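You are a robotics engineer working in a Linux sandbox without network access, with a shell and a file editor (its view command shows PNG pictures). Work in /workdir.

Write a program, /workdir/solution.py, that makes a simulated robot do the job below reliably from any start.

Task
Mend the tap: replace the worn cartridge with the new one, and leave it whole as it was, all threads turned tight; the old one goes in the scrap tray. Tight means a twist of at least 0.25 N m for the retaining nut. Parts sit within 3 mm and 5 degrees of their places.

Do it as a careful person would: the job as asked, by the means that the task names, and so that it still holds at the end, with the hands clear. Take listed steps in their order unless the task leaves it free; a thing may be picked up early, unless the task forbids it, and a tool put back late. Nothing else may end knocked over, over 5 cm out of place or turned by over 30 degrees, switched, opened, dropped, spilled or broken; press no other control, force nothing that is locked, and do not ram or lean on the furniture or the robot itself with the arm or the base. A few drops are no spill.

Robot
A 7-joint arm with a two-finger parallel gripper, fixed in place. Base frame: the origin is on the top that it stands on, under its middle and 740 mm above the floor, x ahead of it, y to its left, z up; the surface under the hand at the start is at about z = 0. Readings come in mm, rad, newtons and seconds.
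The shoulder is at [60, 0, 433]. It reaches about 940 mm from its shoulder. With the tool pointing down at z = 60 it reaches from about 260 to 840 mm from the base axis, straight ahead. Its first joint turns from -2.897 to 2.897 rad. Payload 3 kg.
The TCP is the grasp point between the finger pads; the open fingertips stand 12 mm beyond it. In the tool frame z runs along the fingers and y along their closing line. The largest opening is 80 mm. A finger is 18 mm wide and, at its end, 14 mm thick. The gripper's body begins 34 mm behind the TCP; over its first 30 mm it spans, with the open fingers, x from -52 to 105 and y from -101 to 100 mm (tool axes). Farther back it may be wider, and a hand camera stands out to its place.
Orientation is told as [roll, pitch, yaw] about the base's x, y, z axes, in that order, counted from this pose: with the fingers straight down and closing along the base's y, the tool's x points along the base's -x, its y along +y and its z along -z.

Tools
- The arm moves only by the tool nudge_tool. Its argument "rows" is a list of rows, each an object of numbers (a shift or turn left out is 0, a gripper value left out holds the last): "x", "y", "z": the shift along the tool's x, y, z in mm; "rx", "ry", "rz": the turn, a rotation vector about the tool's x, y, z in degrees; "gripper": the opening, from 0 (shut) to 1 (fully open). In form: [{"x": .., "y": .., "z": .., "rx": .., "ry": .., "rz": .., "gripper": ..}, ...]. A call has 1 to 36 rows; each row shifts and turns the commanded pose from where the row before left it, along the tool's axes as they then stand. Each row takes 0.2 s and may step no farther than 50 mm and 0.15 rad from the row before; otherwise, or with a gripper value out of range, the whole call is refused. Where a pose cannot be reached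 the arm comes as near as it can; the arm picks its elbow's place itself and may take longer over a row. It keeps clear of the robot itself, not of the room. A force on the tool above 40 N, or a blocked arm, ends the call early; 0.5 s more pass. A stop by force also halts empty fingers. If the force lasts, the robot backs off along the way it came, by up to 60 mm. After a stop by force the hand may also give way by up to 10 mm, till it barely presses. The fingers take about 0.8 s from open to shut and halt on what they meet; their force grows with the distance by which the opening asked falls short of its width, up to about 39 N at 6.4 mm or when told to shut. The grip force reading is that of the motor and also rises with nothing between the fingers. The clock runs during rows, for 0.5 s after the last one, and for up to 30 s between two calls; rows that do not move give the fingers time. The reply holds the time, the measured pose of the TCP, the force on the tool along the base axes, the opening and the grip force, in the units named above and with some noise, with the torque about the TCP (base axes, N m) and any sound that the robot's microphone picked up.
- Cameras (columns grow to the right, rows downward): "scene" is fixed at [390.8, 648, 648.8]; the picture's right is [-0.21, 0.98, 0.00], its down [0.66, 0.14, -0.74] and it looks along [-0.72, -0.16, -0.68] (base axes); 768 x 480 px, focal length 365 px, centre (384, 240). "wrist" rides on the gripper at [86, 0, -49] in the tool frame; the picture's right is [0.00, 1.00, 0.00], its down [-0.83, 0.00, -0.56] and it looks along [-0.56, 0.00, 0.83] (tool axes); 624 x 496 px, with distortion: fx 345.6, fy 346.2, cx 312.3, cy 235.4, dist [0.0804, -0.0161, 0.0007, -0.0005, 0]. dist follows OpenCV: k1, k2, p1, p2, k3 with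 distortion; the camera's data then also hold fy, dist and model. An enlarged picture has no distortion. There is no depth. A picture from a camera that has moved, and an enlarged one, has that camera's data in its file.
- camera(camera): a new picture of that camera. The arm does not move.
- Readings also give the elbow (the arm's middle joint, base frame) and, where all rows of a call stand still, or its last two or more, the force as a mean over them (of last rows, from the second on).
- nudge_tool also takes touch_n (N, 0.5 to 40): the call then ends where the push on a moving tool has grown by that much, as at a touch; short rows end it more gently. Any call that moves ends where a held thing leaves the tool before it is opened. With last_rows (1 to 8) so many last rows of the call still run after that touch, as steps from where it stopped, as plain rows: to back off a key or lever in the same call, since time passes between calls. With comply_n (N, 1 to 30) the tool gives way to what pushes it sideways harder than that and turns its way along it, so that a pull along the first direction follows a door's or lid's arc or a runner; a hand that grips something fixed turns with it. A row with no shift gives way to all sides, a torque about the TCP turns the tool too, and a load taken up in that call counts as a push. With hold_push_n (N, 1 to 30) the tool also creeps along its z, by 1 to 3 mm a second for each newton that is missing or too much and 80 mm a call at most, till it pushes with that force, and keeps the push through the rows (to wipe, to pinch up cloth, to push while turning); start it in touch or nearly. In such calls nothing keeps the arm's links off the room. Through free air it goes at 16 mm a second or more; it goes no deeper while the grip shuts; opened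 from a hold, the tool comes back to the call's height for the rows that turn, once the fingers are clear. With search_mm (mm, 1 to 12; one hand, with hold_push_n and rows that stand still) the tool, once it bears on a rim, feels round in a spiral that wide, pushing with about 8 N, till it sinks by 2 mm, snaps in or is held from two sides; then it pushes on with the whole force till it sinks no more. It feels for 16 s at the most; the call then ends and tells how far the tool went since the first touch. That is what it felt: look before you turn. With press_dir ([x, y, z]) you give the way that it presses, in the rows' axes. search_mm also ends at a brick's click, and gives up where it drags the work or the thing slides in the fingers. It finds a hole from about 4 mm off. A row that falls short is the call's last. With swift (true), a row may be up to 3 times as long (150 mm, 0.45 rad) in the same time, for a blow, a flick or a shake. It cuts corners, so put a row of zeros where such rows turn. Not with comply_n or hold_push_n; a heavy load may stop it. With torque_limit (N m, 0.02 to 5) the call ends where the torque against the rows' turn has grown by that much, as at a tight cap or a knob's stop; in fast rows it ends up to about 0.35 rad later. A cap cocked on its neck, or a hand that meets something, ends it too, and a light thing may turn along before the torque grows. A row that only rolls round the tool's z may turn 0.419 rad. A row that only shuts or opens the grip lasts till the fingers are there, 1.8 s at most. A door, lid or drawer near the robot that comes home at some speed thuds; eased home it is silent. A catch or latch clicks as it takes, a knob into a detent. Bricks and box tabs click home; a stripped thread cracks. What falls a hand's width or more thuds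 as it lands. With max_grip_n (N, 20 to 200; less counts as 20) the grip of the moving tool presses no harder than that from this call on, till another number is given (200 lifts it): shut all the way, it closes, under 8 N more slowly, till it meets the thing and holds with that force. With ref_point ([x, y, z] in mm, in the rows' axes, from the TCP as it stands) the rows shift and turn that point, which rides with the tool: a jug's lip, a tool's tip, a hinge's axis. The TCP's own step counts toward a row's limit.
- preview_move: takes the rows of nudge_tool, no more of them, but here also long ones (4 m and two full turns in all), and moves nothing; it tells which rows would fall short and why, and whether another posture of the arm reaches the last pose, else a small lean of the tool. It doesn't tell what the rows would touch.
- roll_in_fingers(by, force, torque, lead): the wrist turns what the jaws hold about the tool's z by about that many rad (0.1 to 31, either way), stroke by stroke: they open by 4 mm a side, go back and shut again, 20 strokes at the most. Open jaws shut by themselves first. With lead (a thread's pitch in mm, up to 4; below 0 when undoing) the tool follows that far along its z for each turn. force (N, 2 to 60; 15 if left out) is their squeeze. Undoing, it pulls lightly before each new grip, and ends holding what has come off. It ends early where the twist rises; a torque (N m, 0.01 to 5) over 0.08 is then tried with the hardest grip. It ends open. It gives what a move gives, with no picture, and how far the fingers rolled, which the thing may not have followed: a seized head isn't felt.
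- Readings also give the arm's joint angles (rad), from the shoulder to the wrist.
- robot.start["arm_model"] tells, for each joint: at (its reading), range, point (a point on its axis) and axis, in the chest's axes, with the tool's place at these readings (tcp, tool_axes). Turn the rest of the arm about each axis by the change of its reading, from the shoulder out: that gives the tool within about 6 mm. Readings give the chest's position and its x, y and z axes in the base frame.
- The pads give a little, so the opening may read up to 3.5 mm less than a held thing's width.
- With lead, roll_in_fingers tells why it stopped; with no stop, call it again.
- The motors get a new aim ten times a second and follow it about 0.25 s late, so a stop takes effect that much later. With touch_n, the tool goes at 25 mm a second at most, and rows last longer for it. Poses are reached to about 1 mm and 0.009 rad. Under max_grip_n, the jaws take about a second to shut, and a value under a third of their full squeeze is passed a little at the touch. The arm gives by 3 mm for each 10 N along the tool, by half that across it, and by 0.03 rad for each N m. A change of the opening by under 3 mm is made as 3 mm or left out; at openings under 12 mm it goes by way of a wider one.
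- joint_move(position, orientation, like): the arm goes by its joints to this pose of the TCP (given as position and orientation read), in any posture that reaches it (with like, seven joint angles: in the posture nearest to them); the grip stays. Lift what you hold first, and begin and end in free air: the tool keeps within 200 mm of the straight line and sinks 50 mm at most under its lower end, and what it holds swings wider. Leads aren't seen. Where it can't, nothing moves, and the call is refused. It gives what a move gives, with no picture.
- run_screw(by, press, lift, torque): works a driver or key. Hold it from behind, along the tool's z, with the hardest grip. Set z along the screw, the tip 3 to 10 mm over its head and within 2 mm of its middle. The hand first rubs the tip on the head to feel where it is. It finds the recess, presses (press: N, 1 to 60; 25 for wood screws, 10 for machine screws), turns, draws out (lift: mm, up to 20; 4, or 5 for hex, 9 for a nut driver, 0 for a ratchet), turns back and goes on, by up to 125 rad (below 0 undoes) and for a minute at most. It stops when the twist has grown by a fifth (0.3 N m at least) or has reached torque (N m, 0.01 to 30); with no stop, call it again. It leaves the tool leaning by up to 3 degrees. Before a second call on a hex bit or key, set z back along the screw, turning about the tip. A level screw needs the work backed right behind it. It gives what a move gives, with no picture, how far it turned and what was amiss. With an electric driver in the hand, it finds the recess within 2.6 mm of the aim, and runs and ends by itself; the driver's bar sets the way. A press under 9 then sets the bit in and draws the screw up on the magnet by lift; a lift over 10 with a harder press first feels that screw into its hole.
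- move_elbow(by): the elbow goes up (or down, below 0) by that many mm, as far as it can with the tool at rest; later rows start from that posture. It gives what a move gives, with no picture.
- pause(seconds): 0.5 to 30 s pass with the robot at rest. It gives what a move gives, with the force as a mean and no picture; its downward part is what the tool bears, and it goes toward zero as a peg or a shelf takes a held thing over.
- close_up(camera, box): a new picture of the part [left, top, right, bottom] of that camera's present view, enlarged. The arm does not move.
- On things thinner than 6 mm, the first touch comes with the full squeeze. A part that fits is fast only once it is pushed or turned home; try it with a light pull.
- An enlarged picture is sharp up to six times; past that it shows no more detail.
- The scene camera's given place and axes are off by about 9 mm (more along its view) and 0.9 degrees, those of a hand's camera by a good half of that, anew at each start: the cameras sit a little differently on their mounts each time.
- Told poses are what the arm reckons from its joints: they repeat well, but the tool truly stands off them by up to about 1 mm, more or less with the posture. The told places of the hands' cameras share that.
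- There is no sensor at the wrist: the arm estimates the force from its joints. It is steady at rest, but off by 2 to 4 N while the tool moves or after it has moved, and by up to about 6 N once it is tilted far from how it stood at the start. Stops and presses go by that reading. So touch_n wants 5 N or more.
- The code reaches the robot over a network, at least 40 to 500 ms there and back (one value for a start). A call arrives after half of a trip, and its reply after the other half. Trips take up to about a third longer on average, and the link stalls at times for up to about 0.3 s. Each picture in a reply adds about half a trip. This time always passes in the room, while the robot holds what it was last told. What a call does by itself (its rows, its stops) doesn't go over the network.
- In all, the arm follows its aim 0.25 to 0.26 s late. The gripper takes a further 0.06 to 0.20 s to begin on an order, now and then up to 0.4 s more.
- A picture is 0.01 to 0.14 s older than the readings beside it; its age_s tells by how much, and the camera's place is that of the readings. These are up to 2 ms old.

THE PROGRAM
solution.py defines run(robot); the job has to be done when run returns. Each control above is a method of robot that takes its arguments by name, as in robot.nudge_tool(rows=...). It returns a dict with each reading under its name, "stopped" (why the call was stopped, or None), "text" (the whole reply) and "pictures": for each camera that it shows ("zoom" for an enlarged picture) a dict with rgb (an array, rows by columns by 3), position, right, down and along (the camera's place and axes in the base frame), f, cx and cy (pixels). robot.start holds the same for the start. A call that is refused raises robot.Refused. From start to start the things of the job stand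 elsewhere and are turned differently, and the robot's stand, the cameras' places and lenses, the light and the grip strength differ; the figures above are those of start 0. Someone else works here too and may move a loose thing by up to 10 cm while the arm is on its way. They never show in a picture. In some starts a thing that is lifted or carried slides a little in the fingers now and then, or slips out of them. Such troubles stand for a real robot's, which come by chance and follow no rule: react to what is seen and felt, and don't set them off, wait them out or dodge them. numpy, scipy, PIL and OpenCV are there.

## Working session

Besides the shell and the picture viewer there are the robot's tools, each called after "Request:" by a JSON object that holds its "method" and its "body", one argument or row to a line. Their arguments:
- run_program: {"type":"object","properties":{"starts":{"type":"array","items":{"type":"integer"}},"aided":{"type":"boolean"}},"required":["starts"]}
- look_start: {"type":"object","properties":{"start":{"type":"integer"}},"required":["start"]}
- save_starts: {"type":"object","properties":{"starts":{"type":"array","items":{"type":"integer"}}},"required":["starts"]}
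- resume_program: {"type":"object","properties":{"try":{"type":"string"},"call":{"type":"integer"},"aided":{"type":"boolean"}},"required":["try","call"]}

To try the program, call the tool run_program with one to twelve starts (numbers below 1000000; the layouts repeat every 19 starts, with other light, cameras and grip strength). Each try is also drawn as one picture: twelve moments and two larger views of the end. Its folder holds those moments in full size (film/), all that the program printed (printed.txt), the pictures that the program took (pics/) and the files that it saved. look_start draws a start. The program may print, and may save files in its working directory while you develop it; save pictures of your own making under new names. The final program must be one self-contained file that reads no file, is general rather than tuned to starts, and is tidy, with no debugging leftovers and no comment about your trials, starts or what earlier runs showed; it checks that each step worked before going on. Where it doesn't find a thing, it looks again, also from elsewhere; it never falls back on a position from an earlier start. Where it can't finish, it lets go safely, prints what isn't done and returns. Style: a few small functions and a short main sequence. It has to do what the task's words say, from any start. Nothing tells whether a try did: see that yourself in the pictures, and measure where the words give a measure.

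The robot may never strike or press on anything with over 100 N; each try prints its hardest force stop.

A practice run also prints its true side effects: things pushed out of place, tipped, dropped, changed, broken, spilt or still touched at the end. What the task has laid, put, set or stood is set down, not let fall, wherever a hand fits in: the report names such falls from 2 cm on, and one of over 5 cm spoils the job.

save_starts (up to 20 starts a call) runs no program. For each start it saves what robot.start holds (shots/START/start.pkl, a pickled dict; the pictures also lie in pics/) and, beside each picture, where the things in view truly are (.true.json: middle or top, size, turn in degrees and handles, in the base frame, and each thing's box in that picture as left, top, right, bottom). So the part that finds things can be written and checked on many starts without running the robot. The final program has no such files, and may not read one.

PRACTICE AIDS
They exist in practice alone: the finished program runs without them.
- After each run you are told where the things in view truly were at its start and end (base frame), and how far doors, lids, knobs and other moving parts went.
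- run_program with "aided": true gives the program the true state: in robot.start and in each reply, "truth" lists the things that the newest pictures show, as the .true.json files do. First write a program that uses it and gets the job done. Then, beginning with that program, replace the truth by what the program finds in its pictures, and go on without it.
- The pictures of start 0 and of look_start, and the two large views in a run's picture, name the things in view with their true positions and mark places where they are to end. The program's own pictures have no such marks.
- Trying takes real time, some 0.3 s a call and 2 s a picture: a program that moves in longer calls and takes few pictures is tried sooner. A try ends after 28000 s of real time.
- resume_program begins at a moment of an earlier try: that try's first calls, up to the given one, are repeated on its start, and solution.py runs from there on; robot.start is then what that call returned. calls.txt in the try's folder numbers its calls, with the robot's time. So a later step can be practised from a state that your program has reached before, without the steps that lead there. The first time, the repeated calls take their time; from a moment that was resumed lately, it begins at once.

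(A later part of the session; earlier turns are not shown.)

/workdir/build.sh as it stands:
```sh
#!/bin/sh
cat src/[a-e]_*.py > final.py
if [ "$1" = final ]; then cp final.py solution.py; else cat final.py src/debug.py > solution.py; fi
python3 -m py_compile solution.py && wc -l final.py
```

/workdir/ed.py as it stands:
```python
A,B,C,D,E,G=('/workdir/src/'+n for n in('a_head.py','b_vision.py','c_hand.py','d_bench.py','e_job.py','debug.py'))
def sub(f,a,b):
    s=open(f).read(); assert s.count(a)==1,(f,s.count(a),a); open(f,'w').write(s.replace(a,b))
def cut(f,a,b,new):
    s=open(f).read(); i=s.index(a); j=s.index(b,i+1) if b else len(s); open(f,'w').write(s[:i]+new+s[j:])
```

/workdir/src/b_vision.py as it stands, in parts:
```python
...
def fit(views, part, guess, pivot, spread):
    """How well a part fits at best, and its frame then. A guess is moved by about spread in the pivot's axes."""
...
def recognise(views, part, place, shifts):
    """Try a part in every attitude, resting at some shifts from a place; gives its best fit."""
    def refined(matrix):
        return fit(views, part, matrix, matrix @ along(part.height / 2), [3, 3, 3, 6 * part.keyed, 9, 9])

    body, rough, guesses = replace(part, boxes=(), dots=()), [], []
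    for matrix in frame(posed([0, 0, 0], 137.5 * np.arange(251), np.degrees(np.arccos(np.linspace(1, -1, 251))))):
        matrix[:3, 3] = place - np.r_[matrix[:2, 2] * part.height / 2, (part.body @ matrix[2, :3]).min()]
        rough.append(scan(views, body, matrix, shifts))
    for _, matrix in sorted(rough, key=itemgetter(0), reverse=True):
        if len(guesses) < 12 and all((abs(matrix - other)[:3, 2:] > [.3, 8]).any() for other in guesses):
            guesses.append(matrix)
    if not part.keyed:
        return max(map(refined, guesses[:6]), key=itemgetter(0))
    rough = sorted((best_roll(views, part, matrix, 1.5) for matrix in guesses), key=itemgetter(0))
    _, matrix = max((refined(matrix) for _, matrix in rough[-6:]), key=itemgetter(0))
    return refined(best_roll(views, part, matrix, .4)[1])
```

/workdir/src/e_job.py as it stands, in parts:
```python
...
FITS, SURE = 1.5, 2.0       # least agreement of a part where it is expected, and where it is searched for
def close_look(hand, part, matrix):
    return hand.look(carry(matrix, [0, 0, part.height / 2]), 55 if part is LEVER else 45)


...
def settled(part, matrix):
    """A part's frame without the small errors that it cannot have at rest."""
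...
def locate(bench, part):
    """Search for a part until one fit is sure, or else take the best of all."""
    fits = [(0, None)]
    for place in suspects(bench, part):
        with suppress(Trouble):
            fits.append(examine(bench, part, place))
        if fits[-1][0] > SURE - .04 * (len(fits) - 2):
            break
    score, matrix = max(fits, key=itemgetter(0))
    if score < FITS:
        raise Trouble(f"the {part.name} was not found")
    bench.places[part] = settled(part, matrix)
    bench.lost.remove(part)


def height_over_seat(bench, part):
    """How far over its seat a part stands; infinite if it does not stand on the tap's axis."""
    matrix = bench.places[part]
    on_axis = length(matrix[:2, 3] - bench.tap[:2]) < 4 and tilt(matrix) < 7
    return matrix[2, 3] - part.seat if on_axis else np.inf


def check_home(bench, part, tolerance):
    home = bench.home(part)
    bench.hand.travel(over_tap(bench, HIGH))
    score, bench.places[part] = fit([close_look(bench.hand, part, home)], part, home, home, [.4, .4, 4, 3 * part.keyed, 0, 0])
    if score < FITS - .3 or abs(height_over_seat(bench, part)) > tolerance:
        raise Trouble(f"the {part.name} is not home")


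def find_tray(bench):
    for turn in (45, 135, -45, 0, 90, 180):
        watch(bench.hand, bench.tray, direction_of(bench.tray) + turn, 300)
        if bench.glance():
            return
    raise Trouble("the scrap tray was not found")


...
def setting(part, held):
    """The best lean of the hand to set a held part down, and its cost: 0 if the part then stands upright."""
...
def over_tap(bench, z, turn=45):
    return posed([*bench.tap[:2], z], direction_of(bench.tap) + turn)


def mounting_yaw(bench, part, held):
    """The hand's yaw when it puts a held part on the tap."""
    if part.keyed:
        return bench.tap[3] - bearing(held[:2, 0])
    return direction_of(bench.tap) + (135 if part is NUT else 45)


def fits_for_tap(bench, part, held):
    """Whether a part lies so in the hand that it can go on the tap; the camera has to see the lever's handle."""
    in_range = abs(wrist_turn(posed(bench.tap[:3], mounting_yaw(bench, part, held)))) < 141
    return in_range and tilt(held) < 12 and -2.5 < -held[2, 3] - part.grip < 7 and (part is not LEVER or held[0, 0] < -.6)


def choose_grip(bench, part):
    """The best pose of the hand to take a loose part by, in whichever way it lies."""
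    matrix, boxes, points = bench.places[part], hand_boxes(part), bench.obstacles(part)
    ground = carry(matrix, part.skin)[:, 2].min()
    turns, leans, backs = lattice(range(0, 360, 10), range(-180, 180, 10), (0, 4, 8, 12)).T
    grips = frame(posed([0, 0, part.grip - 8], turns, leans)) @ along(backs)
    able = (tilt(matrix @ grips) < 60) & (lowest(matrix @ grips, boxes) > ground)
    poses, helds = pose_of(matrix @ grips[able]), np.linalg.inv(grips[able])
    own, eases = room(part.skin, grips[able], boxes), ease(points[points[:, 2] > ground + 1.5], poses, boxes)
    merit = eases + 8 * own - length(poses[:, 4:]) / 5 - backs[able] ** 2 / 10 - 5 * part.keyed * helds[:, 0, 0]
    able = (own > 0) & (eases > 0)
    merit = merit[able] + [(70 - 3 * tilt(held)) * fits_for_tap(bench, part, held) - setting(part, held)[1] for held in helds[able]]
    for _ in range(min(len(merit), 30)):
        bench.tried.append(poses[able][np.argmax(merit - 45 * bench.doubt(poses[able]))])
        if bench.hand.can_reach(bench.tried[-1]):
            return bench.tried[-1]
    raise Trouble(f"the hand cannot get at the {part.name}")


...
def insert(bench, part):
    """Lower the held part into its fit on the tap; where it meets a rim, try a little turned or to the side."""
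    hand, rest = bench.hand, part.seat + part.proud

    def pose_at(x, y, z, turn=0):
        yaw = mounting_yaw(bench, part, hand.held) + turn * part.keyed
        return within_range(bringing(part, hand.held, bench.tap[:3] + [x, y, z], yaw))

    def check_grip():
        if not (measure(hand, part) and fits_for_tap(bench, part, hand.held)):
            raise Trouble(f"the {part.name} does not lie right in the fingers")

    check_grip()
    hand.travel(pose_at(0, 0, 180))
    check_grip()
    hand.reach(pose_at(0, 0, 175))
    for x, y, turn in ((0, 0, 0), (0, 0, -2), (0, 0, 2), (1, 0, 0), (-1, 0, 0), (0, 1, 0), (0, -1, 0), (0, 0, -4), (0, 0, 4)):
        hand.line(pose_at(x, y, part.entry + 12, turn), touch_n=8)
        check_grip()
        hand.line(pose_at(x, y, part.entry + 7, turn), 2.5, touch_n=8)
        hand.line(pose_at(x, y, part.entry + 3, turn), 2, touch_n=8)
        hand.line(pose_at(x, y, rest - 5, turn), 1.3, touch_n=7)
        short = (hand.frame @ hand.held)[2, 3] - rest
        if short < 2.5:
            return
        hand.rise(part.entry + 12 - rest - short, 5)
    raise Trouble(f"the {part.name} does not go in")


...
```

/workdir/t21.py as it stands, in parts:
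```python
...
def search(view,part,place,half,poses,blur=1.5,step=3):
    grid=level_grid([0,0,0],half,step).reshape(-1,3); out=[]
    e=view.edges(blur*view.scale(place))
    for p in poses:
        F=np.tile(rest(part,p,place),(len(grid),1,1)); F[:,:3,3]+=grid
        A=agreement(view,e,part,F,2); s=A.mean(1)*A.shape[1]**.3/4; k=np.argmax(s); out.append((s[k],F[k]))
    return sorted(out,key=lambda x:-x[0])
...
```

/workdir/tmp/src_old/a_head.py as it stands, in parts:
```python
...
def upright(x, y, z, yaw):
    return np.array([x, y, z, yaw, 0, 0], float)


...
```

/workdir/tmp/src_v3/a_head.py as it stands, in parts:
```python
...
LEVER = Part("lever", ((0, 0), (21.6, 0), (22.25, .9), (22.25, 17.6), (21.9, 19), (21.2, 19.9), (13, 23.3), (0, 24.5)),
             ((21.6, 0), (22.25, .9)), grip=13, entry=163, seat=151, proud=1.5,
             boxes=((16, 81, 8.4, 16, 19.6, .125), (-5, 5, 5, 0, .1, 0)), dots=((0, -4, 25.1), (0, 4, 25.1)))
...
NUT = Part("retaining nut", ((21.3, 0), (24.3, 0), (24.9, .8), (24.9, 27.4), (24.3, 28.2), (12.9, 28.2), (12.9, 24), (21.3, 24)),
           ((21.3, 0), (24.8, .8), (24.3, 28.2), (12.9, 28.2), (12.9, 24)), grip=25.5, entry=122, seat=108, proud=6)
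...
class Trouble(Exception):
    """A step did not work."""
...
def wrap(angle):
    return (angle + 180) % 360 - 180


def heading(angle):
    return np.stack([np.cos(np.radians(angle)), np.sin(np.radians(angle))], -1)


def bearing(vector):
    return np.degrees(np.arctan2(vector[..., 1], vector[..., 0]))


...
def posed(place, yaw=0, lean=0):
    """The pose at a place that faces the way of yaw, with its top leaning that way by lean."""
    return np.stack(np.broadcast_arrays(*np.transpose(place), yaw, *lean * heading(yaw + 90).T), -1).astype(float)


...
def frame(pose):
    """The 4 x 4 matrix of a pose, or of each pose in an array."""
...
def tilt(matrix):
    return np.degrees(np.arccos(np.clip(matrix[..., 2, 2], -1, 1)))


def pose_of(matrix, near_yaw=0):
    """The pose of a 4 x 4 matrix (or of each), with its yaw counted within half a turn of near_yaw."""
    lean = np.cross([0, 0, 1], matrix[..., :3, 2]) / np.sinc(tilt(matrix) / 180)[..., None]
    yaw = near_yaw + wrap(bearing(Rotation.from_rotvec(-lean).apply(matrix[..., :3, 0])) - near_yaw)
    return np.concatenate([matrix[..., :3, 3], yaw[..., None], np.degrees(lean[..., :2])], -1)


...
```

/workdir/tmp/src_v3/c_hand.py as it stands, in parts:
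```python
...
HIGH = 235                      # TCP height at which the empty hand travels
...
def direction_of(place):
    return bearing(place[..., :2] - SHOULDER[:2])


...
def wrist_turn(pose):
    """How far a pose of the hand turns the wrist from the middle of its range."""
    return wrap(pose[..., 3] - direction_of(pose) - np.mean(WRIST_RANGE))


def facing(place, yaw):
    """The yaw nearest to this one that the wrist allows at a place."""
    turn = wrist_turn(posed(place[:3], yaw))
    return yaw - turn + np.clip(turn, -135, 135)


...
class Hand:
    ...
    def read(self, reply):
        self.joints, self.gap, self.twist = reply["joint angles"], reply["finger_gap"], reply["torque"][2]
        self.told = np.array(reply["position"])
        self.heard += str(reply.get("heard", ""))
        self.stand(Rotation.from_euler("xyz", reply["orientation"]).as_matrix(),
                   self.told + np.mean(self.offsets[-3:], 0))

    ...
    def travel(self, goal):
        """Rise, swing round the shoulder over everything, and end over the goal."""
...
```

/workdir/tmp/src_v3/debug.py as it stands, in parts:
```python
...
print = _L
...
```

```bash
cd /workdir && python3 - <<'EOF'
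from ed import *
cut(E,'def check_home','def find_tray','''def check_home(bench, part, tolerance):
    """Look at a part from two sides, to see that it stands within a tolerance of its seat."""
    home, views = bench.home(part), []
    for turn in sorted((-15, 105), key=lambda turn: abs(turn - 45 - wrist_turn(bench.hand.aim))):
        bench.hand.travel(over_tap(bench, HIGH, turn))
        views.append(close_look(bench.hand, part, home))
    score, matrix = fit(views, part, home, home, [1, 1, 4, 3 * part.keyed, 0, 0])
    bench.places[part] = matrix
    if score < FITS - .3 or abs(height_over_seat(bench, part)) > tolerance or abs(wrap(pose_of(matrix) - bench.tap)[3]) > 4.3:
        raise Trouble(f"the {part.name} is not home")


''')
cut(E,'def mounting_yaw','def choose_grip','''def mounting_yaw(bench, part, held):
    """The hand's yaw when it puts a held part on the tap, turned as it was."""
    if part is NUT:
        return direction_of(bench.tap) + 135
    yaw = bench.tap[3] - bearing(held[..., :2, 0])
    return yaw if part.keyed else facing(bench.tap, yaw)


def fits_for_tap(bench, part, held, spare=0):
    """Whether a part lies so in the hand that it can go on the tap; the camera has to see the lever's handle."""
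    turn = abs(wrist_turn(posed(bench.tap[:3], mounting_yaw(bench, part, held)))) + spare
    in_range = turn < 165 and held[0, 0] < -.6 if part is LEVER else turn < 146
    return in_range and tilt(held) < 12 and -2.5 < -held[2, 3] - part.grip < 7


def grip_merit(bench, part, held):
    """What a way of holding a part is worth: one that fits for the tap is best, else one to stand it upright."""
    if not fits_for_tap(bench, part, held, spare=6):
        return -setting(part, held)[1]
    hidden = abs(bearing(-held[:2, 0])) if part.keyed else abs(wrist_turn(posed(bench.tap[:3], bench.tap[3] - bearing(held[:2, 0])))) / 8
    return 80 - 3 * tilt(held) - min(hidden, 45) / 3 - setting(part, held)[1]


''')
sub(E,"bearing(held[..., :2, 0])","bearing(held[:2, 0])")
sub(E,'''    hidden = abs(bearing(-held[:2, 0])) if part.keyed else abs(wrist_turn(posed(bench.tap[:3], bench.tap[3] - bearing(held[:2, 0])))) / 8
    return 80 - 3 * tilt(held) - min(hidden, 45) / 3 - setting(part, held)[1]
''','''    turn = wrist_turn(posed(bench.tap[:3], bench.tap[3] - bearing(held[:2, 0])))
    askew = min(abs(bearing(-held[:2, 0])), 45) if part.keyed else abs(turn) / 8 * (part is not NUT)
    return 80 - 3 * tilt(held) - askew / 3 - setting(part, held)[1]
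''')
sub(E," - backs[able] ** 2 / 10 - 5 * part.keyed * helds[:, 0, 0]"," - backs[able] ** 2 / 10")
sub(E,"[(70 - 3 * tilt(held)) * fits_for_tap(bench, part, held) - setting(part, held)[1] for held in helds[able]]","[grip_merit(bench, part, held) for held in helds[able]]")
sub(E,'''    for x, y, turn in ((0, 0, 0), (0, 0, -2), (0, 0, 2), (1, 0, 0), (-1, 0, 0), (0, 1, 0), (0, -1, 0), (0, 0, -4), (0, 0, 4)):
''','''    for attempt in range(13):
        (x, y), turn = attempt ** .5 / 2 * heading(137.5 * attempt), (0, -2, 2)[attempt % 3]
''')
sub(E,'''    bench.places[part] = settled(part, matrix)
    bench.lost.remove(part)''','''    if not part.keyed:
        matrix = matrix @ frame(posed([0, 0, 0], bearing((np.linalg.inv(matrix) @ bench.places[part])[:2, 0])))
    bench.places[part] = settled(part, matrix)
    bench.lost.remove(part)''')
EOF
./build.sh; grep -l "left the tool\|slipped" runs/*/log.txt | wc -l; ls -d runs/*_start* | wc -l; grep -c "left the tool" runs/*/log.txt | grep -v ":0" | sed 's/runs.//; s/.log.txt//' | tr '\n' ' '
```

```text
1245 final.py
13
102
021_start21:1 021_start28:1 022_start28:1 022_start40:1 024_start21:1 025_start22:1 025_start24:1 025_start30:1 028_start51:2 028_start54:5 028_start56:2 030_start73:2 
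```

```bash
cd /workdir && cat > t38.py <<'EOF'
import re,glob,sys
for f in sorted(glob.glob('runs/02[1-9]*/log.txt')+glob.glob('runs/03*/log.txt')):
    L=open(f).read().split('\n'); tap=[l for l in L if '< calibrate' in l]
    for i,l in enumerate(L):
        if 'Trying again, as a part slipped' in l:
            part=[re.search(r'> (?:do|pick_up|take_off)\((.*?)\)',x) for x in L[:i]]; part=[m[1] for m in part if m][-1]
            ctx=[x.strip().split('> ')[1].split('(')[0] for x in L[:i] if '> ' in x][-2:]
            mv=[x for x in L[:i] if 'nudge' in x or 'move_e' in x][-1]; pos=re.search(r'\[(.*?)\]',mv)[1].split()[:3]
            tr=[m[0] for x in L[i:i+400] for m in [re.search(r'\| '+part.split()[-1]+r' \[[^|]*',x)] if m][:2]
            print(f.split('/')[1],l.split()[0],part,ctx,pos,'tap',tap[0].split('[')[1].split()[:2] if tap else '',tr[-1:] )
EOF
python3 t38.py
```

```text
028_start51 59.2 lever ['grasp', 'set_down'] ['342.1', '420.7', '194.5'] tap ['334.44', '243.65'] ['| lever [384.0, 523.0, 227.0] y-106 t94 z199.0']
028_start51 471.9 worn cartridge ['hover', 'grasp'] ['335.', '244.8', '220.3'] tap ['334.44', '243.65'] ['| cartridge [522.0, 353.0, 296.0] y43 t0 z259.0']
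028_start54 75.5 lever ['grasp', 'set_down'] ['403.2', '18.1', '194.2'] tap ['410.76', '-114.32'] ['| lever [288.0, 43.0, 12.0] y54 t176 z-7.0']
028_start54 175.5 lever ['grasp', 'draw_back'] ['343.5', '18.', '75.4'] tap ['410.76', '-114.32'] ['| lever [307.0, 63.0, 223.0] y54 t177 z204.0']
028_start54 675.6 worn cartridge ['grasp', 'draw_back'] ['369.8', '75.2', '108.9'] tap ['410.76', '-114.32'] ['| cartridge [587.0, -45.0, 297.0] y-36 t0 z260.0']
028_start54 925.3 worn cartridge ['watch', 'set_down'] ['622.1', '-20.7', '131.9'] tap ['410.76', '-114.32'] ['| cartridge [472.0, 30.0, 199.0] y-79 t1 z162.0']
028_start54 963.8 worn cartridge ['grasp', 'draw_back'] ['474.', '31.', '102.4'] tap ['410.76', '-114.32'] []
028_start56 127.1 limiter ring ['grasp', 'set_down'] ['216.7', '568.5', '195.'] tap ['370.84', '533.72'] ['| ring [246.0, 562.0, 5.0] y-144 t0 z0.0']
028_start56 165.1 limiter ring ['grasp', 'draw_back'] ['239.1', '556.2', '70.4'] tap ['370.84', '533.72'] ['| ring [238.0, 563.0, 223.0] y-151 t3 z217.0']
030_start64 393.4 new cartridge ['grasp', 'draw_back'] ['287.', '202.6', '110.8'] tap ['371.88', '139.84'] ['| cartridge [503.0, 58.0, 209.0] y-94 t1 z172.0']
030_start73 255.4 retaining nut ['bite', 'set_down'] ['476.1', '-269.6', '235.6'] tap ['409.35', '-114.89'] ['| nut [478.0, -273.0, 194.0] y55 t0 z180.0']
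```

Request:
{"method": "run_program", "body": {
  "starts": [64,72,73,75,79,80,82,84,86,88,90,93],
  "aided": true
}}

```text
start 64: the program ran to its end; ended at 736 s after 397 calls; force stops 0; side effects: none; picture: runs/031_start64/film.png
truly, at the start (base frame, mm): new cartridge middle [288.0, 201.0, 37.0], turned -16.0 degrees; cover dome middle [370.0, 139.0, 126.0], turned 45.0 degrees; mixer lever middle [392.0, 117.0, 167.0], turned 45.0 degrees
truly, at the end (base frame, mm): cover dome middle [370.0, 139.0, 126.0], turned 45.0 degrees; mixer lever middle [392.0, 118.0, 167.0], turned 45.0 degrees; worn cartridge middle [451.0, 286.0, 41.0], turned 20.0 degrees; scrap tray top [450.0, 287.0, 4.0], turned -35.0 degrees; scrap tray middle [450.0, 287.0, 14.0], turned -35.0 degrees; tap leaflet middle [339.0, 488.0, 133.0], turned 46.0 degrees
returned

start 72: the program ran to its end; ended at 1068 s after 512 calls; force stops 0; side effects: none; picture: runs/031_start72/film.png
truly, at the start (base frame, mm): new cartridge middle [48.0, 361.0, 37.0], turned -103.0 degrees; cover dome middle [301.0, 604.0, 126.0], turned -135.0 degrees; mixer lever middle [280.0, 625.0, 167.0], turned -135.0 degrees; scrap tray top [197.0, 444.0, 4.0], turned 145.0 degrees; tap leaflet middle [479.0, 269.0, 133.0], turned -139.0 degrees; scrap tray middle [197.0, 444.0, 14.0], turned 145.0 degrees
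truly, at the end (base frame, mm): cover dome middle [301.0, 604.0, 126.0], turned -135.0 degrees; mixer lever middle [280.0, 625.0, 167.0], turned -135.0 degrees; worn cartridge middle [196.0, 447.0, 41.0], turned 156.0 degrees; scrap tray top [194.0, 444.0, 4.0], turned 145.0 degrees; scrap tray middle [194.0, 444.0, 14.0], turned 145.0 degrees
93 Trying again, as a part slipped out of the fingers.
429 Trying again, as a part slipped out of the fingers.
946 Trying again, as the lever does not lie right in the fingers.
returned

start 73: the program ran to its end; ended at 684 s after 394 calls; force stops 2, the hardest at 40 N; side effects: none; picture: runs/031_start73/film.png
truly, at the start (base frame, mm): new cartridge middle [812.0, -105.0, 37.0], turned -30.0 degrees; cover dome middle [410.0, -114.0, 126.0], turned 0.0 degrees; mixer lever middle [410.0, -144.0, 167.0], turned 0.0 degrees; scrap tray top [621.0, -20.0, 4.0], turned -154.0 degrees
truly, at the end (base frame, mm): cover dome middle [410.0, -114.0, 126.0], turned 0.0 degrees; mixer lever middle [410.0, -144.0, 167.0], turned 1.0 degrees; worn cartridge middle [623.0, -20.0, 41.0], turned 79.0 degrees; scrap tray top [621.0, -20.0, 4.0], turned -154.0 degrees; scrap tray middle [621.0, -20.0, 14.0], turned -154.0 degrees
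returned

start 75: the program ran to its end; ended at 657 s after 389 calls; force stops 0; side effects: none; picture: runs/031_start75/film.png
truly, at the start (base frame, mm): new cartridge middle [237.0, 260.0, 37.0], turned -41.0 degrees; cover dome middle [372.0, 533.0, 126.0], turned -135.0 degrees; mixer lever middle [351.0, 554.0, 167.0], turned -135.0 degrees; scrap tray top [373.0, 360.0, 4.0], turned -79.0 degrees; tap leaflet middle [489.0, 131.0, 133.0], turned -139.0 degrees
truly, at the end (base frame, mm): cover dome middle [372.0, 533.0, 126.0], turned -135.0 degrees; mixer lever middle [351.0, 555.0, 167.0], turned -135.0 degrees; worn cartridge middle [373.0, 363.0, 41.0], turned 120.0 degrees; scrap tray top [373.0, 360.0, 4.0], turned -79.0 degrees; scrap tray middle [373.0, 360.0, 14.0], turned -79.0 degrees
returned

start 79: the program ran to its end; ended at 667 s after 393 calls; force stops 0; side effects: none; picture: runs/031_start79/film.png
truly, at the start (base frame, mm): new cartridge middle [280.0, 224.0, 37.0], turned -50.0 degrees; cover dome middle [443.0, 462.0, 126.0], turned -135.0 degrees; mixer lever middle [421.0, 484.0, 167.0], turned -135.0 degrees; scrap tray top [436.0, 302.0, 4.0], turned -154.0 degrees; tap leaflet middle [512.0, 46.0, 133.0], turned -143.0 degrees; scrap tray middle [436.0, 302.0, 14.0], turned -154.0 degrees
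truly, at the end (base frame, mm): cover dome middle [443.0, 462.0, 126.0], turned -135.0 degrees; mixer lever middle [421.0, 484.0, 167.0], turned -135.0 degrees; worn cartridge middle [434.0, 305.0, 41.0], turned -126.0 degrees; scrap tray top [436.0, 302.0, 4.0], turned -154.0 degrees; scrap tray middle [436.0, 302.0, 14.0], turned -154.0 degrees
returned

start 80: the program ran to its end; ended at 1180 s after 610 calls; force stops 1, the hardest at 40 N; side effects: pressed on utility wall west with the arm or base; picture: runs/031_start80/film.png
truly, at the start (base frame, mm): new cartridge middle [685.0, -54.0, 37.0], turned 170.0 degrees; cover dome middle [410.0, -164.0, 126.0], turned 0.0 degrees; mixer lever middle [410.0, -194.0, 167.0], turned 0.0 degrees; scrap tray top [535.0, -66.0, 4.0], turned 123.0 degrees; tap leaflet middle [520.0, 184.0, 133.0], turned 4.0 degrees; scrap tray middle [535.0, -66.0, 14.0], turned 123.0 degrees
truly, at the end (base frame, mm): cover dome middle [410.0, -164.0, 126.0], turned 1.0 degrees; mixer lever middle [409.0, -194.0, 167.0], turned -1.0 degrees; worn cartridge middle [535.0, -67.0, 41.0], turned -4.0 degrees; scrap tray top [535.0, -66.0, 4.0], turned 123.0 degrees; scrap tray middle [535.0, -66.0, 14.0], turned 123.0 degrees; tap leaflet middle [520.0, 184.0, 133.0], turned 4.0 degrees
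67 Trying again, as a part slipped out of the fingers.
163 Trying again, as the arm did not get to a place.
210 Trying again, as the arm did not get to a place.
309 Trying again, as the arm did not get to a place.
351 Trying again, as the hand met something by the lever.
394 Trying again, as the lever has been moved.
438 Trying again, as the arm did not get to a place.
479 Trying again, as the arm did not get to a place.
returned

start 82: the program ran to its end; ended at 777 s after 433 calls; force stops 1, the hardest at 40 N; side effects: none; picture: runs/031_start82/film.png
truly, at the start (base frame, mm): new cartridge middle [347.0, 372.0, 37.0], turned 140.0 degrees; cover dome middle [335.0, 174.0, 126.0], turned 45.0 degrees; mixer lever middle [356.0, 153.0, 167.0], turned 45.0 degrees; scrap tray top [469.0, 302.0, 4.0], turned -158.0 degrees; tap leaflet middle [167.0, 477.0, 133.0], turned 52.0 degrees; scrap tray middle [469.0, 302.0, 14.0], turned -158.0 degrees
truly, at the end (base frame, mm): cover dome middle [335.0, 174.0, 126.0], turned 46.0 degrees; mixer lever middle [356.0, 153.0, 167.0], turned 45.0 degrees; worn cartridge middle [471.0, 301.0, 41.0], turned 73.0 degrees; scrap tray top [469.0, 302.0, 4.0], turned -158.0 degrees; scrap tray middle [469.0, 302.0, 14.0], turned -158.0 degrees; tap leaflet middle [167.0, 477.0, 133.0], turned 52.0 degrees
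598 Trying again, as the dome has been moved.
returned

start 84: the program ran to its end; ended at 687 s after 445 calls; force stops 0; side effects: none; picture: runs/031_start84/film.png
truly, at the start (base frame, mm): new cartridge middle [534.0, -346.0, 37.0], turned -114.0 degrees; cover dome middle [410.0, -264.0, 126.0], turned 0.0 degrees; mixer lever middle [410.0, -294.0, 167.0], turned 0.0 degrees; scrap tray top [534.0, -151.0, 4.0], turned 121.0 degrees
truly, at the end (base frame, mm): cover dome middle [410.0, -264.0, 126.0], turned 0.0 degrees; mixer lever middle [410.0, -294.0, 167.0], turned 0.0 degrees; worn cartridge middle [534.0, -152.0, 41.0], turned 7.0 degrees; scrap tray top [534.0, -151.0, 4.0], turned 121.0 degrees; scrap tray middle [534.0, -151.0, 14.0], turned 121.0 degrees; tap leaflet middle [481.0, 86.0, 133.0], turned -2.0 degrees
497 Trying again, as the limiter ring has been moved.
returned

start 86: the program ran to its end; ended at 830 s after 439 calls; force stops 0; side effects: none; picture: runs/031_start86/film.png
truly, at the start (base frame, mm): new cartridge middle [293.0, -473.0, 37.0], turned 16.0 degrees; cover dome middle [209.0, -300.0, 126.0], turned -45.0 degrees; mixer lever middle [188.0, -321.0, 167.0], turned -45.0 degrees; scrap tray top [475.0, -407.0, 4.0], turned -129.0 degrees
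truly, at the end (base frame, mm): cover dome middle [209.0, -300.0, 126.0], turned -45.0 degrees; mixer lever middle [188.0, -321.0, 167.0], turned -46.0 degrees; worn cartridge middle [476.0, -408.0, 41.0], turned -58.0 degrees; scrap tray top [475.0, -407.0, 4.0], turned -129.0 degrees; tap leaflet middle [474.0, -109.0, 133.0], turned -50.0 degrees; scrap tray middle [475.0, -407.0, 14.0], turned -129.0 degrees
454 Trying again, as the retaining nut has been moved.
returned

start 88: the program ran to its end; ended at 973 s after 490 calls; force stops 0; side effects: none; picture: runs/031_start88/film.png
truly, at the start (base frame, mm): new cartridge middle [659.0, 259.0, 37.0], turned -52.0 degrees; cover dome middle [406.0, 103.0, 126.0], turned 45.0 degrees; mixer lever middle [427.0, 82.0, 167.0], turned 45.0 degrees; scrap tray top [409.0, 283.0, 4.0], turned 11.0 degrees; tap leaflet middle [305.0, 522.0, 133.0], turned 45.0 degrees; scrap tray middle [409.0, 283.0, 14.0], turned 11.0 degrees
truly, at the end (base frame, mm): cover dome middle [406.0, 103.0, 126.0], turned 44.0 degrees; mixer lever middle [428.0, 83.0, 167.0], turned 47.0 degrees; worn cartridge middle [410.0, 283.0, 41.0], turned 1.0 degrees; scrap tray top [409.0, 283.0, 4.0], turned 11.0 degrees; scrap tray middle [409.0, 283.0, 14.0], turned 11.0 degrees
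321 Trying again, as a part slipped out of the fingers.
362 Trying again, as the worn cartridge has been moved.
570 Trying again, as a part slipped out of the fingers.
returned

start 90: the program ran to its end; ended at 658 s after 398 calls; force stops 0; side effects: none; picture: runs/031_start90/film.png
truly, at the start (base frame, mm): new cartridge middle [377.0, 404.0, 37.0], turned -35.0 degrees; cover dome middle [370.0, 139.0, 126.0], turned 45.0 degrees; mixer lever middle [392.0, 117.0, 167.0], turned 45.0 degrees; scrap tray top [539.0, 234.0, 4.0], turned -68.0 degrees; tap leaflet middle [216.0, 466.0, 133.0], turned 45.0 degrees
truly, at the end (base frame, mm): cover dome middle [370.0, 139.0, 126.0], turned 45.0 degrees; mixer lever middle [392.0, 118.0, 167.0], turned 47.0 degrees; worn cartridge middle [539.0, 234.0, 41.0], turned -9.0 degrees; scrap tray top [539.0, 234.0, 4.0], turned -68.0 degrees; scrap tray middle [539.0, 234.0, 14.0], turned -68.0 degrees; tap leaflet middle [216.0, 466.0, 133.0], turned 45.0 degrees
returned

start 93: the program ran to its end; ended at 734 s after 417 calls; force stops 0; side effects: none; picture: runs/031_start93/film.png
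truly, at the start (base frame, mm): new cartridge middle [270.0, 493.0, 37.0], turned -136.0 degrees; cover dome middle [214.0, 360.0, 126.0], turned 90.0 degrees; mixer lever middle [244.0, 360.0, 167.0], turned 90.0 degrees; scrap tray top [116.0, 509.0, 4.0], turned 76.0 degrees; scrap tray middle [116.0, 509.0, 14.0], turned 76.0 degrees
truly, at the end (base frame, mm): cover dome middle [214.0, 360.0, 126.0], turned 96.0 degrees; mixer lever middle [244.0, 360.0, 167.0], turned 90.0 degrees; worn cartridge middle [117.0, 511.0, 41.0], turned 128.0 degrees; scrap tray top [116.0, 509.0, 4.0], turned 77.0 degrees; scrap tray middle [116.0, 509.0, 14.0], turned 77.0 degrees; tap leaflet middle [-128.0, 434.0, 133.0], turned 90.0 degrees
136 Trying again, as a part slipped out of the fingers.
returned
```

```bash
cd /workdir && ./lg 031_start80 58 565 230 | grep -v "glance\|> watch\|pic$\|< examine\|settled\|fit(\|preview [a-np-z]" | sed "s/Tz [-0-9.]* //; s/{'out of reach, approached ': /OOR/; s/| \(cartridge\|tray\|dome\|ring\|nut\) \[[^|]*//g" | grep -v "pic $" | cut -c1-190 | head -150
```

```text
 58.6 #38 nudge_2 [ 409.6 -163.9 165.5 89.7 0. 0.1] F [1.9, -0.2, -0.6] gap 44.5 q3 -0.3 
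 60.6 #39 nudge_6 [ 409.4 -163.7 179.1 89.8 0. 0.1] F [1.6, -0.8, -1.7] gap 44.5 q3 -0.4 {'heard': 'pop'}
 61.5 #40 nudge_1 [ 409.3 -163.8 194.4 89.7 0. 0.1] F [1.3, -0.6, -0.6] gap 44.5 q3 -0.4 
 61.5 > set_down(lever, arr, 3)
 61.5 #41 pic | lever [410.0, -194.0, 195.0] y0 t0 z180.0
 61.5 < measure(lever) = True M[ -0.36 -0.08 -13.27 179.95 0.02 0.56]
 61.5 #42 preview ok
 61.5 < choose_spot(lever, arr) = ([370. -30. 0.], _)
 67.9 #43 nudge_22 [386.3 -60.5 194.4 -32.9 -0.8 -0.2] F [0.5, -1.9, 1.3] gap 2.0 q3 -0.3 STOP 17: the held thing left the tool
 67.9 Trying again, as a part slipped out of the fingers.
 67.9 > recover(lever)
 69.0 #44 nudge_2 [386.2 -60.3 194.1 -32.9 -0.8 -0.2] F [0.6, -1.9, 0.1] gap 0.0 q3 -0.3 
 69.0 > let_go()
 70.4 #45 nudge_2 [386.3 -60.3 194.1 -32.9 -0.8 -0.2] F [0.9, -1.9, 0.3] gap 15.9 q3 -0.3 
 70.4 > draw_back()
 71.7 #46 nudge_3 [385.9 -60.6 237.5 -32.9 -0.8 -0.2] F [0.3, -0.7, -0.9] gap 15.9 q3 -0.3 
 71.7 > locate(lever)
 71.7 > examine(lever, [385.1 -60.69 0. ])
 77.8 #47 nudge_27 [425.7 -67.5 237.8 169.3 0. 0. ] F [-0.7, 0.1, -1.2] gap 15.9 q3 -1.0 
 77.8 #48 pic | lever [316.0, -42.0, 15.0] y-89 t0 z0.0 
 79.5 #50 move_e0 {'by': 150} [425.7 -67.5 237.7 169.3 0. 0. ] F [-0.1, -0.5, -0.5] gap 15.9 q3 -1.0 OOR'row 1'}
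 86.8 #51 nudge_33 [380.3 -21.6 237.5 -77.6 0. 0. ] F [0.9, -0.1, -1.5] gap 15.9 q3 -0.1 
 90.3 #54 nudge_10 [376.1 -59.6 237.3 -7.4 0. 0. ] F [0.6, 0.1, 0.3] gap 15.9 q3 -0.4 
 90.3 < recognise((pic49, pic53, pic56), lever, [385.1 -60.69 0. ]) = (1.99, M[ 343.46 -42.07 -0.01 -178.53 -0.02 0.81]) cpu 16
 110.7 #57 nudge_15 [ 449.2 -183.1 376.5 -115.6 0.1 -0. ] F [1.3, 1.3, -2.7] gap 15.9 q3 -0.2 
 114.3 #59 nudge_13 [ 449.4 -183. 376.4 -25.2 0.2 -0.1] F [1.0, 0.5, -0.9] gap 15.9 q3 -0.4 
 117.9 #61 nudge_12 [ 449.7 -182.8 376.8 64.8 0.1 0.2] F [0.0, -1.0, -0.6] gap 15.9 q3 -0.7 
 119.6 #63 move_e0 {'by': 150} [ 449.5 -182.9 376.7 64.8 0.2 0.2] F [-0.4, -1.6, -0.7] gap 15.9 q3 -0.5 OOR'row 1'}
 122.7 #64 nudge_12 [ 449.7 -183.2 377. 155. -0.1 -0.2] F [0.5, 1.1, -0.8] gap 15.9 q3 -0.7 
 122.7 > examine(lever, [345. -55. 0.])
 124.4 #66 move_e0 {'by': 150} [ 449.6 -183.2 376.6 154.7 0.1 -0.2] F [2.8, 1.5, -2.7] gap 15.9 q3 -0.5 OOR'row 1'}
 132.3 #67 nudge_35 [ 381.5 -17.2 236.2 -101.1 -0.3 -0.1] F [0.3, -0.4, -0.1] gap 15.9 q3 0.5 
 134.0 #70 move_e0 {'by': 150} [ 381.4 -17.3 236.1 -101.1 -0.3 -0.1] F [0.3, -0.5, -0.1] gap 15.9 q3 0.5 OOR'row 1'}
 135.9 #71 nudge_6 [379.6 -23.9 236.1 -59.9 -0. -0.2] F [0.0, 1.6, -0.4] gap 15.9 q3 0.3 
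 139.4 #74 nudge_10 [371.6 -78.5 235.8 10. 0.1 0.2] F [0.0, 1.5, -1.3] gap 15.9 q3 0.0 
 139.4 < recognise((pic69, pic73, pic76), lever, [345. -55. 0.]) = (3.39, M[ 343.68 -41.15 -0.02 -179.65 -0.05 0.58]) cpu 16
 139.4 > pick_up(lever)
 139.4 > grip_merit(lever, M[ 0. -0. -13. -130. 0. 0.])
 139.4 < grip_merit = 65.00
 139.4 > grip_merit(lever, M[ 0. -0. -17. -130. 0. 0.])
 139.4 < grip_merit = 65.00
 139.4 > grip_merit(lever, M[ 0.87 -0. -16.92 -130. -0. -10. ])
 139.4 < grip_merit = 34.80
 139.4 > grip_merit(lever, M[ -0. -0. -13. -140. 0. -0.])
 139.4 < grip_merit = 66.67
 139.4 > grip_merit(lever, M[ -0. -0. -17. -140. 0. -0.])
 139.4 < grip_merit = 66.67
 139.4 > grip_merit(lever, M[ 0.87 -0. -16.92 -140. -0. -10. ])
 139.4 < grip_merit = 36.32
 139.4 > grip_merit(lever, M[ -0. -0. -13. -150. 0. -0.])
 139.4 < grip_merit = 70.00
 139.4 > grip_merit(lever, M[ -0. -0. -17. -150. 0. -0.])
 139.4 < grip_merit = 70.00
 139.4 > grip_merit(lever, M[ 0.87 -0. -16.92 -150. -0. -10. ])
 139.4 < grip_merit = 39.67
 139.4 > grip_merit(lever, M[ -0. -0. -13. -160. 0. -0.])
 139.4 < grip_merit = 73.33
 139.4 > grip_merit(lever, M[ -0. -0. -17. -160. 0. -0.])
 139.4 < grip_merit = 73.33
 139.4 > grip_merit(lever, M[ -0. -0. -13. 170. 0. -0.])
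 139.4 < grip_merit = 76.67
 139.4 > grip_merit(lever, M[ -0. -0. -17. 170. 0. -0.])
 139.4 < grip_merit = 76.67
 139.4 > grip_merit(lever, M[ 0.87 -0. -16.92 170. -0. -10. ])
 139.4 < grip_merit = 46.42
 139.4 > grip_merit(lever, M[ 1.71 -0. -16.7 170. -0. -20. ])
 139.4 < grip_merit = -0.40
 139.4 > grip_merit(lever, M[ -0. -0. -13. 160. 0. -0.])
 139.4 < grip_merit = 73.33
 139.4 > grip_merit(lever, M[ -0. -0. -17. 160. 0. -0.])
 139.4 < grip_merit = 73.33
 139.4 > grip_merit(lever, M[ 0.87 0. -16.92 160. 0. -10. ])
 139.4 < grip_merit = 43.04
 139.4 > grip_merit(lever, M[ 1.71 0. -16.7 160. 0. -20. ])
 139.4 < grip_merit = -0.40
 139.4 > grip_merit(lever, M[ -0. -0. -13. 150. 0. -0.])
 139.4 < grip_merit = 70.00
 139.4 > grip_merit(lever, M[ -0. -0. -17. 150. 0. -0.])
 139.4 < grip_merit = 70.00
 139.4 > grip_merit(lever, M[ 0.87 -0. -16.92 150. -0. -10. ])
 139.4 < grip_merit = 39.67
 139.4 > grip_merit(lever, M[ 1.71 -0. -16.7 150. -0. -20. ])
 139.4 < grip_merit = -0.40
 139.4 > grip_merit(lever, M[ -0. -0. -13. 140. 0. -0.])
 139.4 < grip_merit = 66.67
 139.4 > grip_merit(lever, M[ -0. -0. -17. 140. 0. -0.])
 139.4 < grip_merit = 66.67
 139.4 > grip_merit(lever, M[ 0.87 0. -16.92 140. 0. -10. ])
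 139.4 < grip_merit = 36.32
 139.4 > grip_merit(lever, M[ -0. 0. -13. 130. 0. -0.])
 139.4 < grip_merit = 65.00
 139.4 > grip_merit(lever, M[ -0. 0. -17. 130. 0. -0.])
 139.4 < grip_merit = 65.00
 139.4 > grip_merit(lever, M[ 0.87 -0. -16.92 130. -0. -10. ])
 139.4 < grip_merit = 34.80
 139.4 > grip_merit(lever, M[ 1.71 -0. -16.7 120. -0. -20. ])
 139.4 < grip_merit = -0.40
 139.4 > grip_merit(lever, M[ -0. 0. -13. 50. 0. -0.])
 139.4 < grip_merit = -0.00
 139.4 > grip_merit(lever, M[ -0. 0. -17. 50. 0. -0.])
 139.4 < grip_merit = -0.00
 139.4 > grip_merit(lever, M[ -0.87 0. -16.92 40. 0. 10. ])
 139.4 < grip_merit = -0.20
 139.4 > grip_merit(lever, M[ 0. 0. -13. 40. 0. 0.])
 139.4 < grip_merit = -0.00
 139.4 > grip_merit(lever, M[ 0. 0. -17. 40. 0. 0.])
 139.4 < grip_merit = -0.00
 139.4 > grip_merit(lever, M[ -0.87 -0. -16.92 30. -0. 10. ])
 139.4 < grip_merit = -0.20
 139.4 > grip_merit(lever, M[ 0. 0. -13. 30. 0. 0.])
 139.4 < grip_merit = -0.00
 139.4 > grip_merit(lever, M[ 0. 0. -17. 30. 0. 0.])
 139.4 < grip_merit = -0.00
 139.4 > grip_merit(lever, M[ -0.87 -0. -16.92 20. -0. 10. ])
 139.4 < grip_merit = -0.20
 139.4 > grip_merit(lever, M[ 0. 0. -13. 20. 0. 0.])
 139.4 < grip_merit = -0.00
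 139.4 > grip_merit(lever, M[ 0. 0. -17. 20. 0. 0.])
 139.4 < grip_merit = -0.00
 139.4 > grip_merit(lever, M[ 0. 0. -13. 10. 0. 0.])
 139.4 < grip_merit = -0.00
 139.4 > grip_merit(lever, M[ 0. 0. -17. 10. 0. 0.])
 139.4 < grip_merit = -0.00
 139.4 #77 preview ok
 139.4 < choose_grip(lever) = [343.68 -41.15 13. -19.65 0. 0. ]
 139.4 > hover(lever, M[ 343.68 -41.15 0. -179.65 0. 0. ], [343.68 -41.15 13. -19.65 0. 0. ])
 157.7 #78 nudge_2 [371.5 -78.5 236.2 9.8 0.1 0.2] F [0.1, 2.3, -0.3] gap 60.7 q3 0.0 
 159.4 #79 nudge_4 [344.5 -40.5 236.3 -19.9 -0.3 -0. ] F [1.3, -1.5, 0.0] gap 60.7 q3 0.9 
 163.4 #80 nudge_6 [344.5 -39.3 63.4 -19.5 0.1 -0. ] F [-0.9, 1.8, -2.9] gap 60.7 q3 2.3 STOP 6: the arm was blocked (upper arm on something outside)
 163.4 Trying again, as the arm did not get to a place.
 163.4 > recover(lever)
 163.4 > let_go()
 164.9 #81 nudge_2 [344.5 -39.4 63.4 -19.6 0.1 -0. ] F [-0.9, 2.0, -2.9] gap 76.7 q3 2.3 {'hardest press of base, tr': '119 N'}
 164.9 > draw_back()
 166.7 #82 nudge_5 [344.5 -38.8 123.6 -19.5 0.1 -0. ] F [1.2, -1.3, -1.7] gap 76.7 q3 2.1 {'hardest press of base, tr': '119 N'}
 168.4 #83 nudge_5 [343.8 -39.9 236.6 -19.5 0. 0.1] F [1.2, -0.1, -3.3] gap 76.7 q3 1.2 {'hardest press of base, tr': '119 N'}
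 168.4 > locate(lever)
 168.4 > examine(lever, [343.68 -41.15 0. ])
 169.7 #84 move_e0 {'by': 150} [344.2 -39.9 236.4 -19.5 -0. 0.3] F [-0.3, -1.7, -1.2] gap 76.7 q3 1.0 OOR'row 1', 'hardest press of base, tr': '119 N'}
 172.6 #85 nudge_11 [381.3 -1.3 236.4 -98.5 0.1 -0. ] F [-0.5, -2.2, -1.3] gap 76.7 q3 1.3 {'hardest press of base, tr': '119 N'}
 178.1 #88 nudge_20 [540.8 -2.8 303.5 45. -0.1 -0.1] F [-1.2, 1.3, -0.8] gap 76.7 q3 1.3 {'hardest press of base, tr': '119 N'}
 181.1 #89 joint_0 {'position': [539.9935138175208, -2.4953342681019537, 300.0], 'like': [-0.005198636474750734, 0.0, 0.0, 2.442, 0.0, 0.703, -0.7853981633974483], 'orientation': [0, 0, 0.78
 184.8 #90 nudge_15 [380.4 -6.8 235.5 -62.5 -0. -0.2] F [0.1, 0.1, 0.8] gap 76.7 q3 1.1 {'hardest press of base, tr': '119 N'}
 186.9 #93 move_e0 {'by': 150} [380.4 -6.5 235.6 -62.3 -0. -0.2] F [1.9, -0.6, 0.2] gap 76.7 q3 0.8 OOR'row 1', 'hardest press of base, tr': '119 N'}
 189.6 #94 nudge_10 [375.6 -59.6 236.6 7.6 0.3 -0.1] F [1.2, -0.1, -0.1] gap 76.7 q3 0.4 {'hardest press of base, tr': '119 N'}
 189.6 < recognise((pic87, pic92, pic96), lever, [343.68 -41.15 0. ]) = (3.46, M[ 344.06 -40.4 -1.12 -179.81 0.55 0.64]) cpu 13
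 189.6 > pick_up(lever)
 189.6 > grip_merit(lever, M[ 0. -0. -13. -130. 0. 0.])
 189.6 < grip_merit = 65.00
 189.6 > grip_merit(lever, M[ 0. -0. -17. -130. 0. 0.])
```

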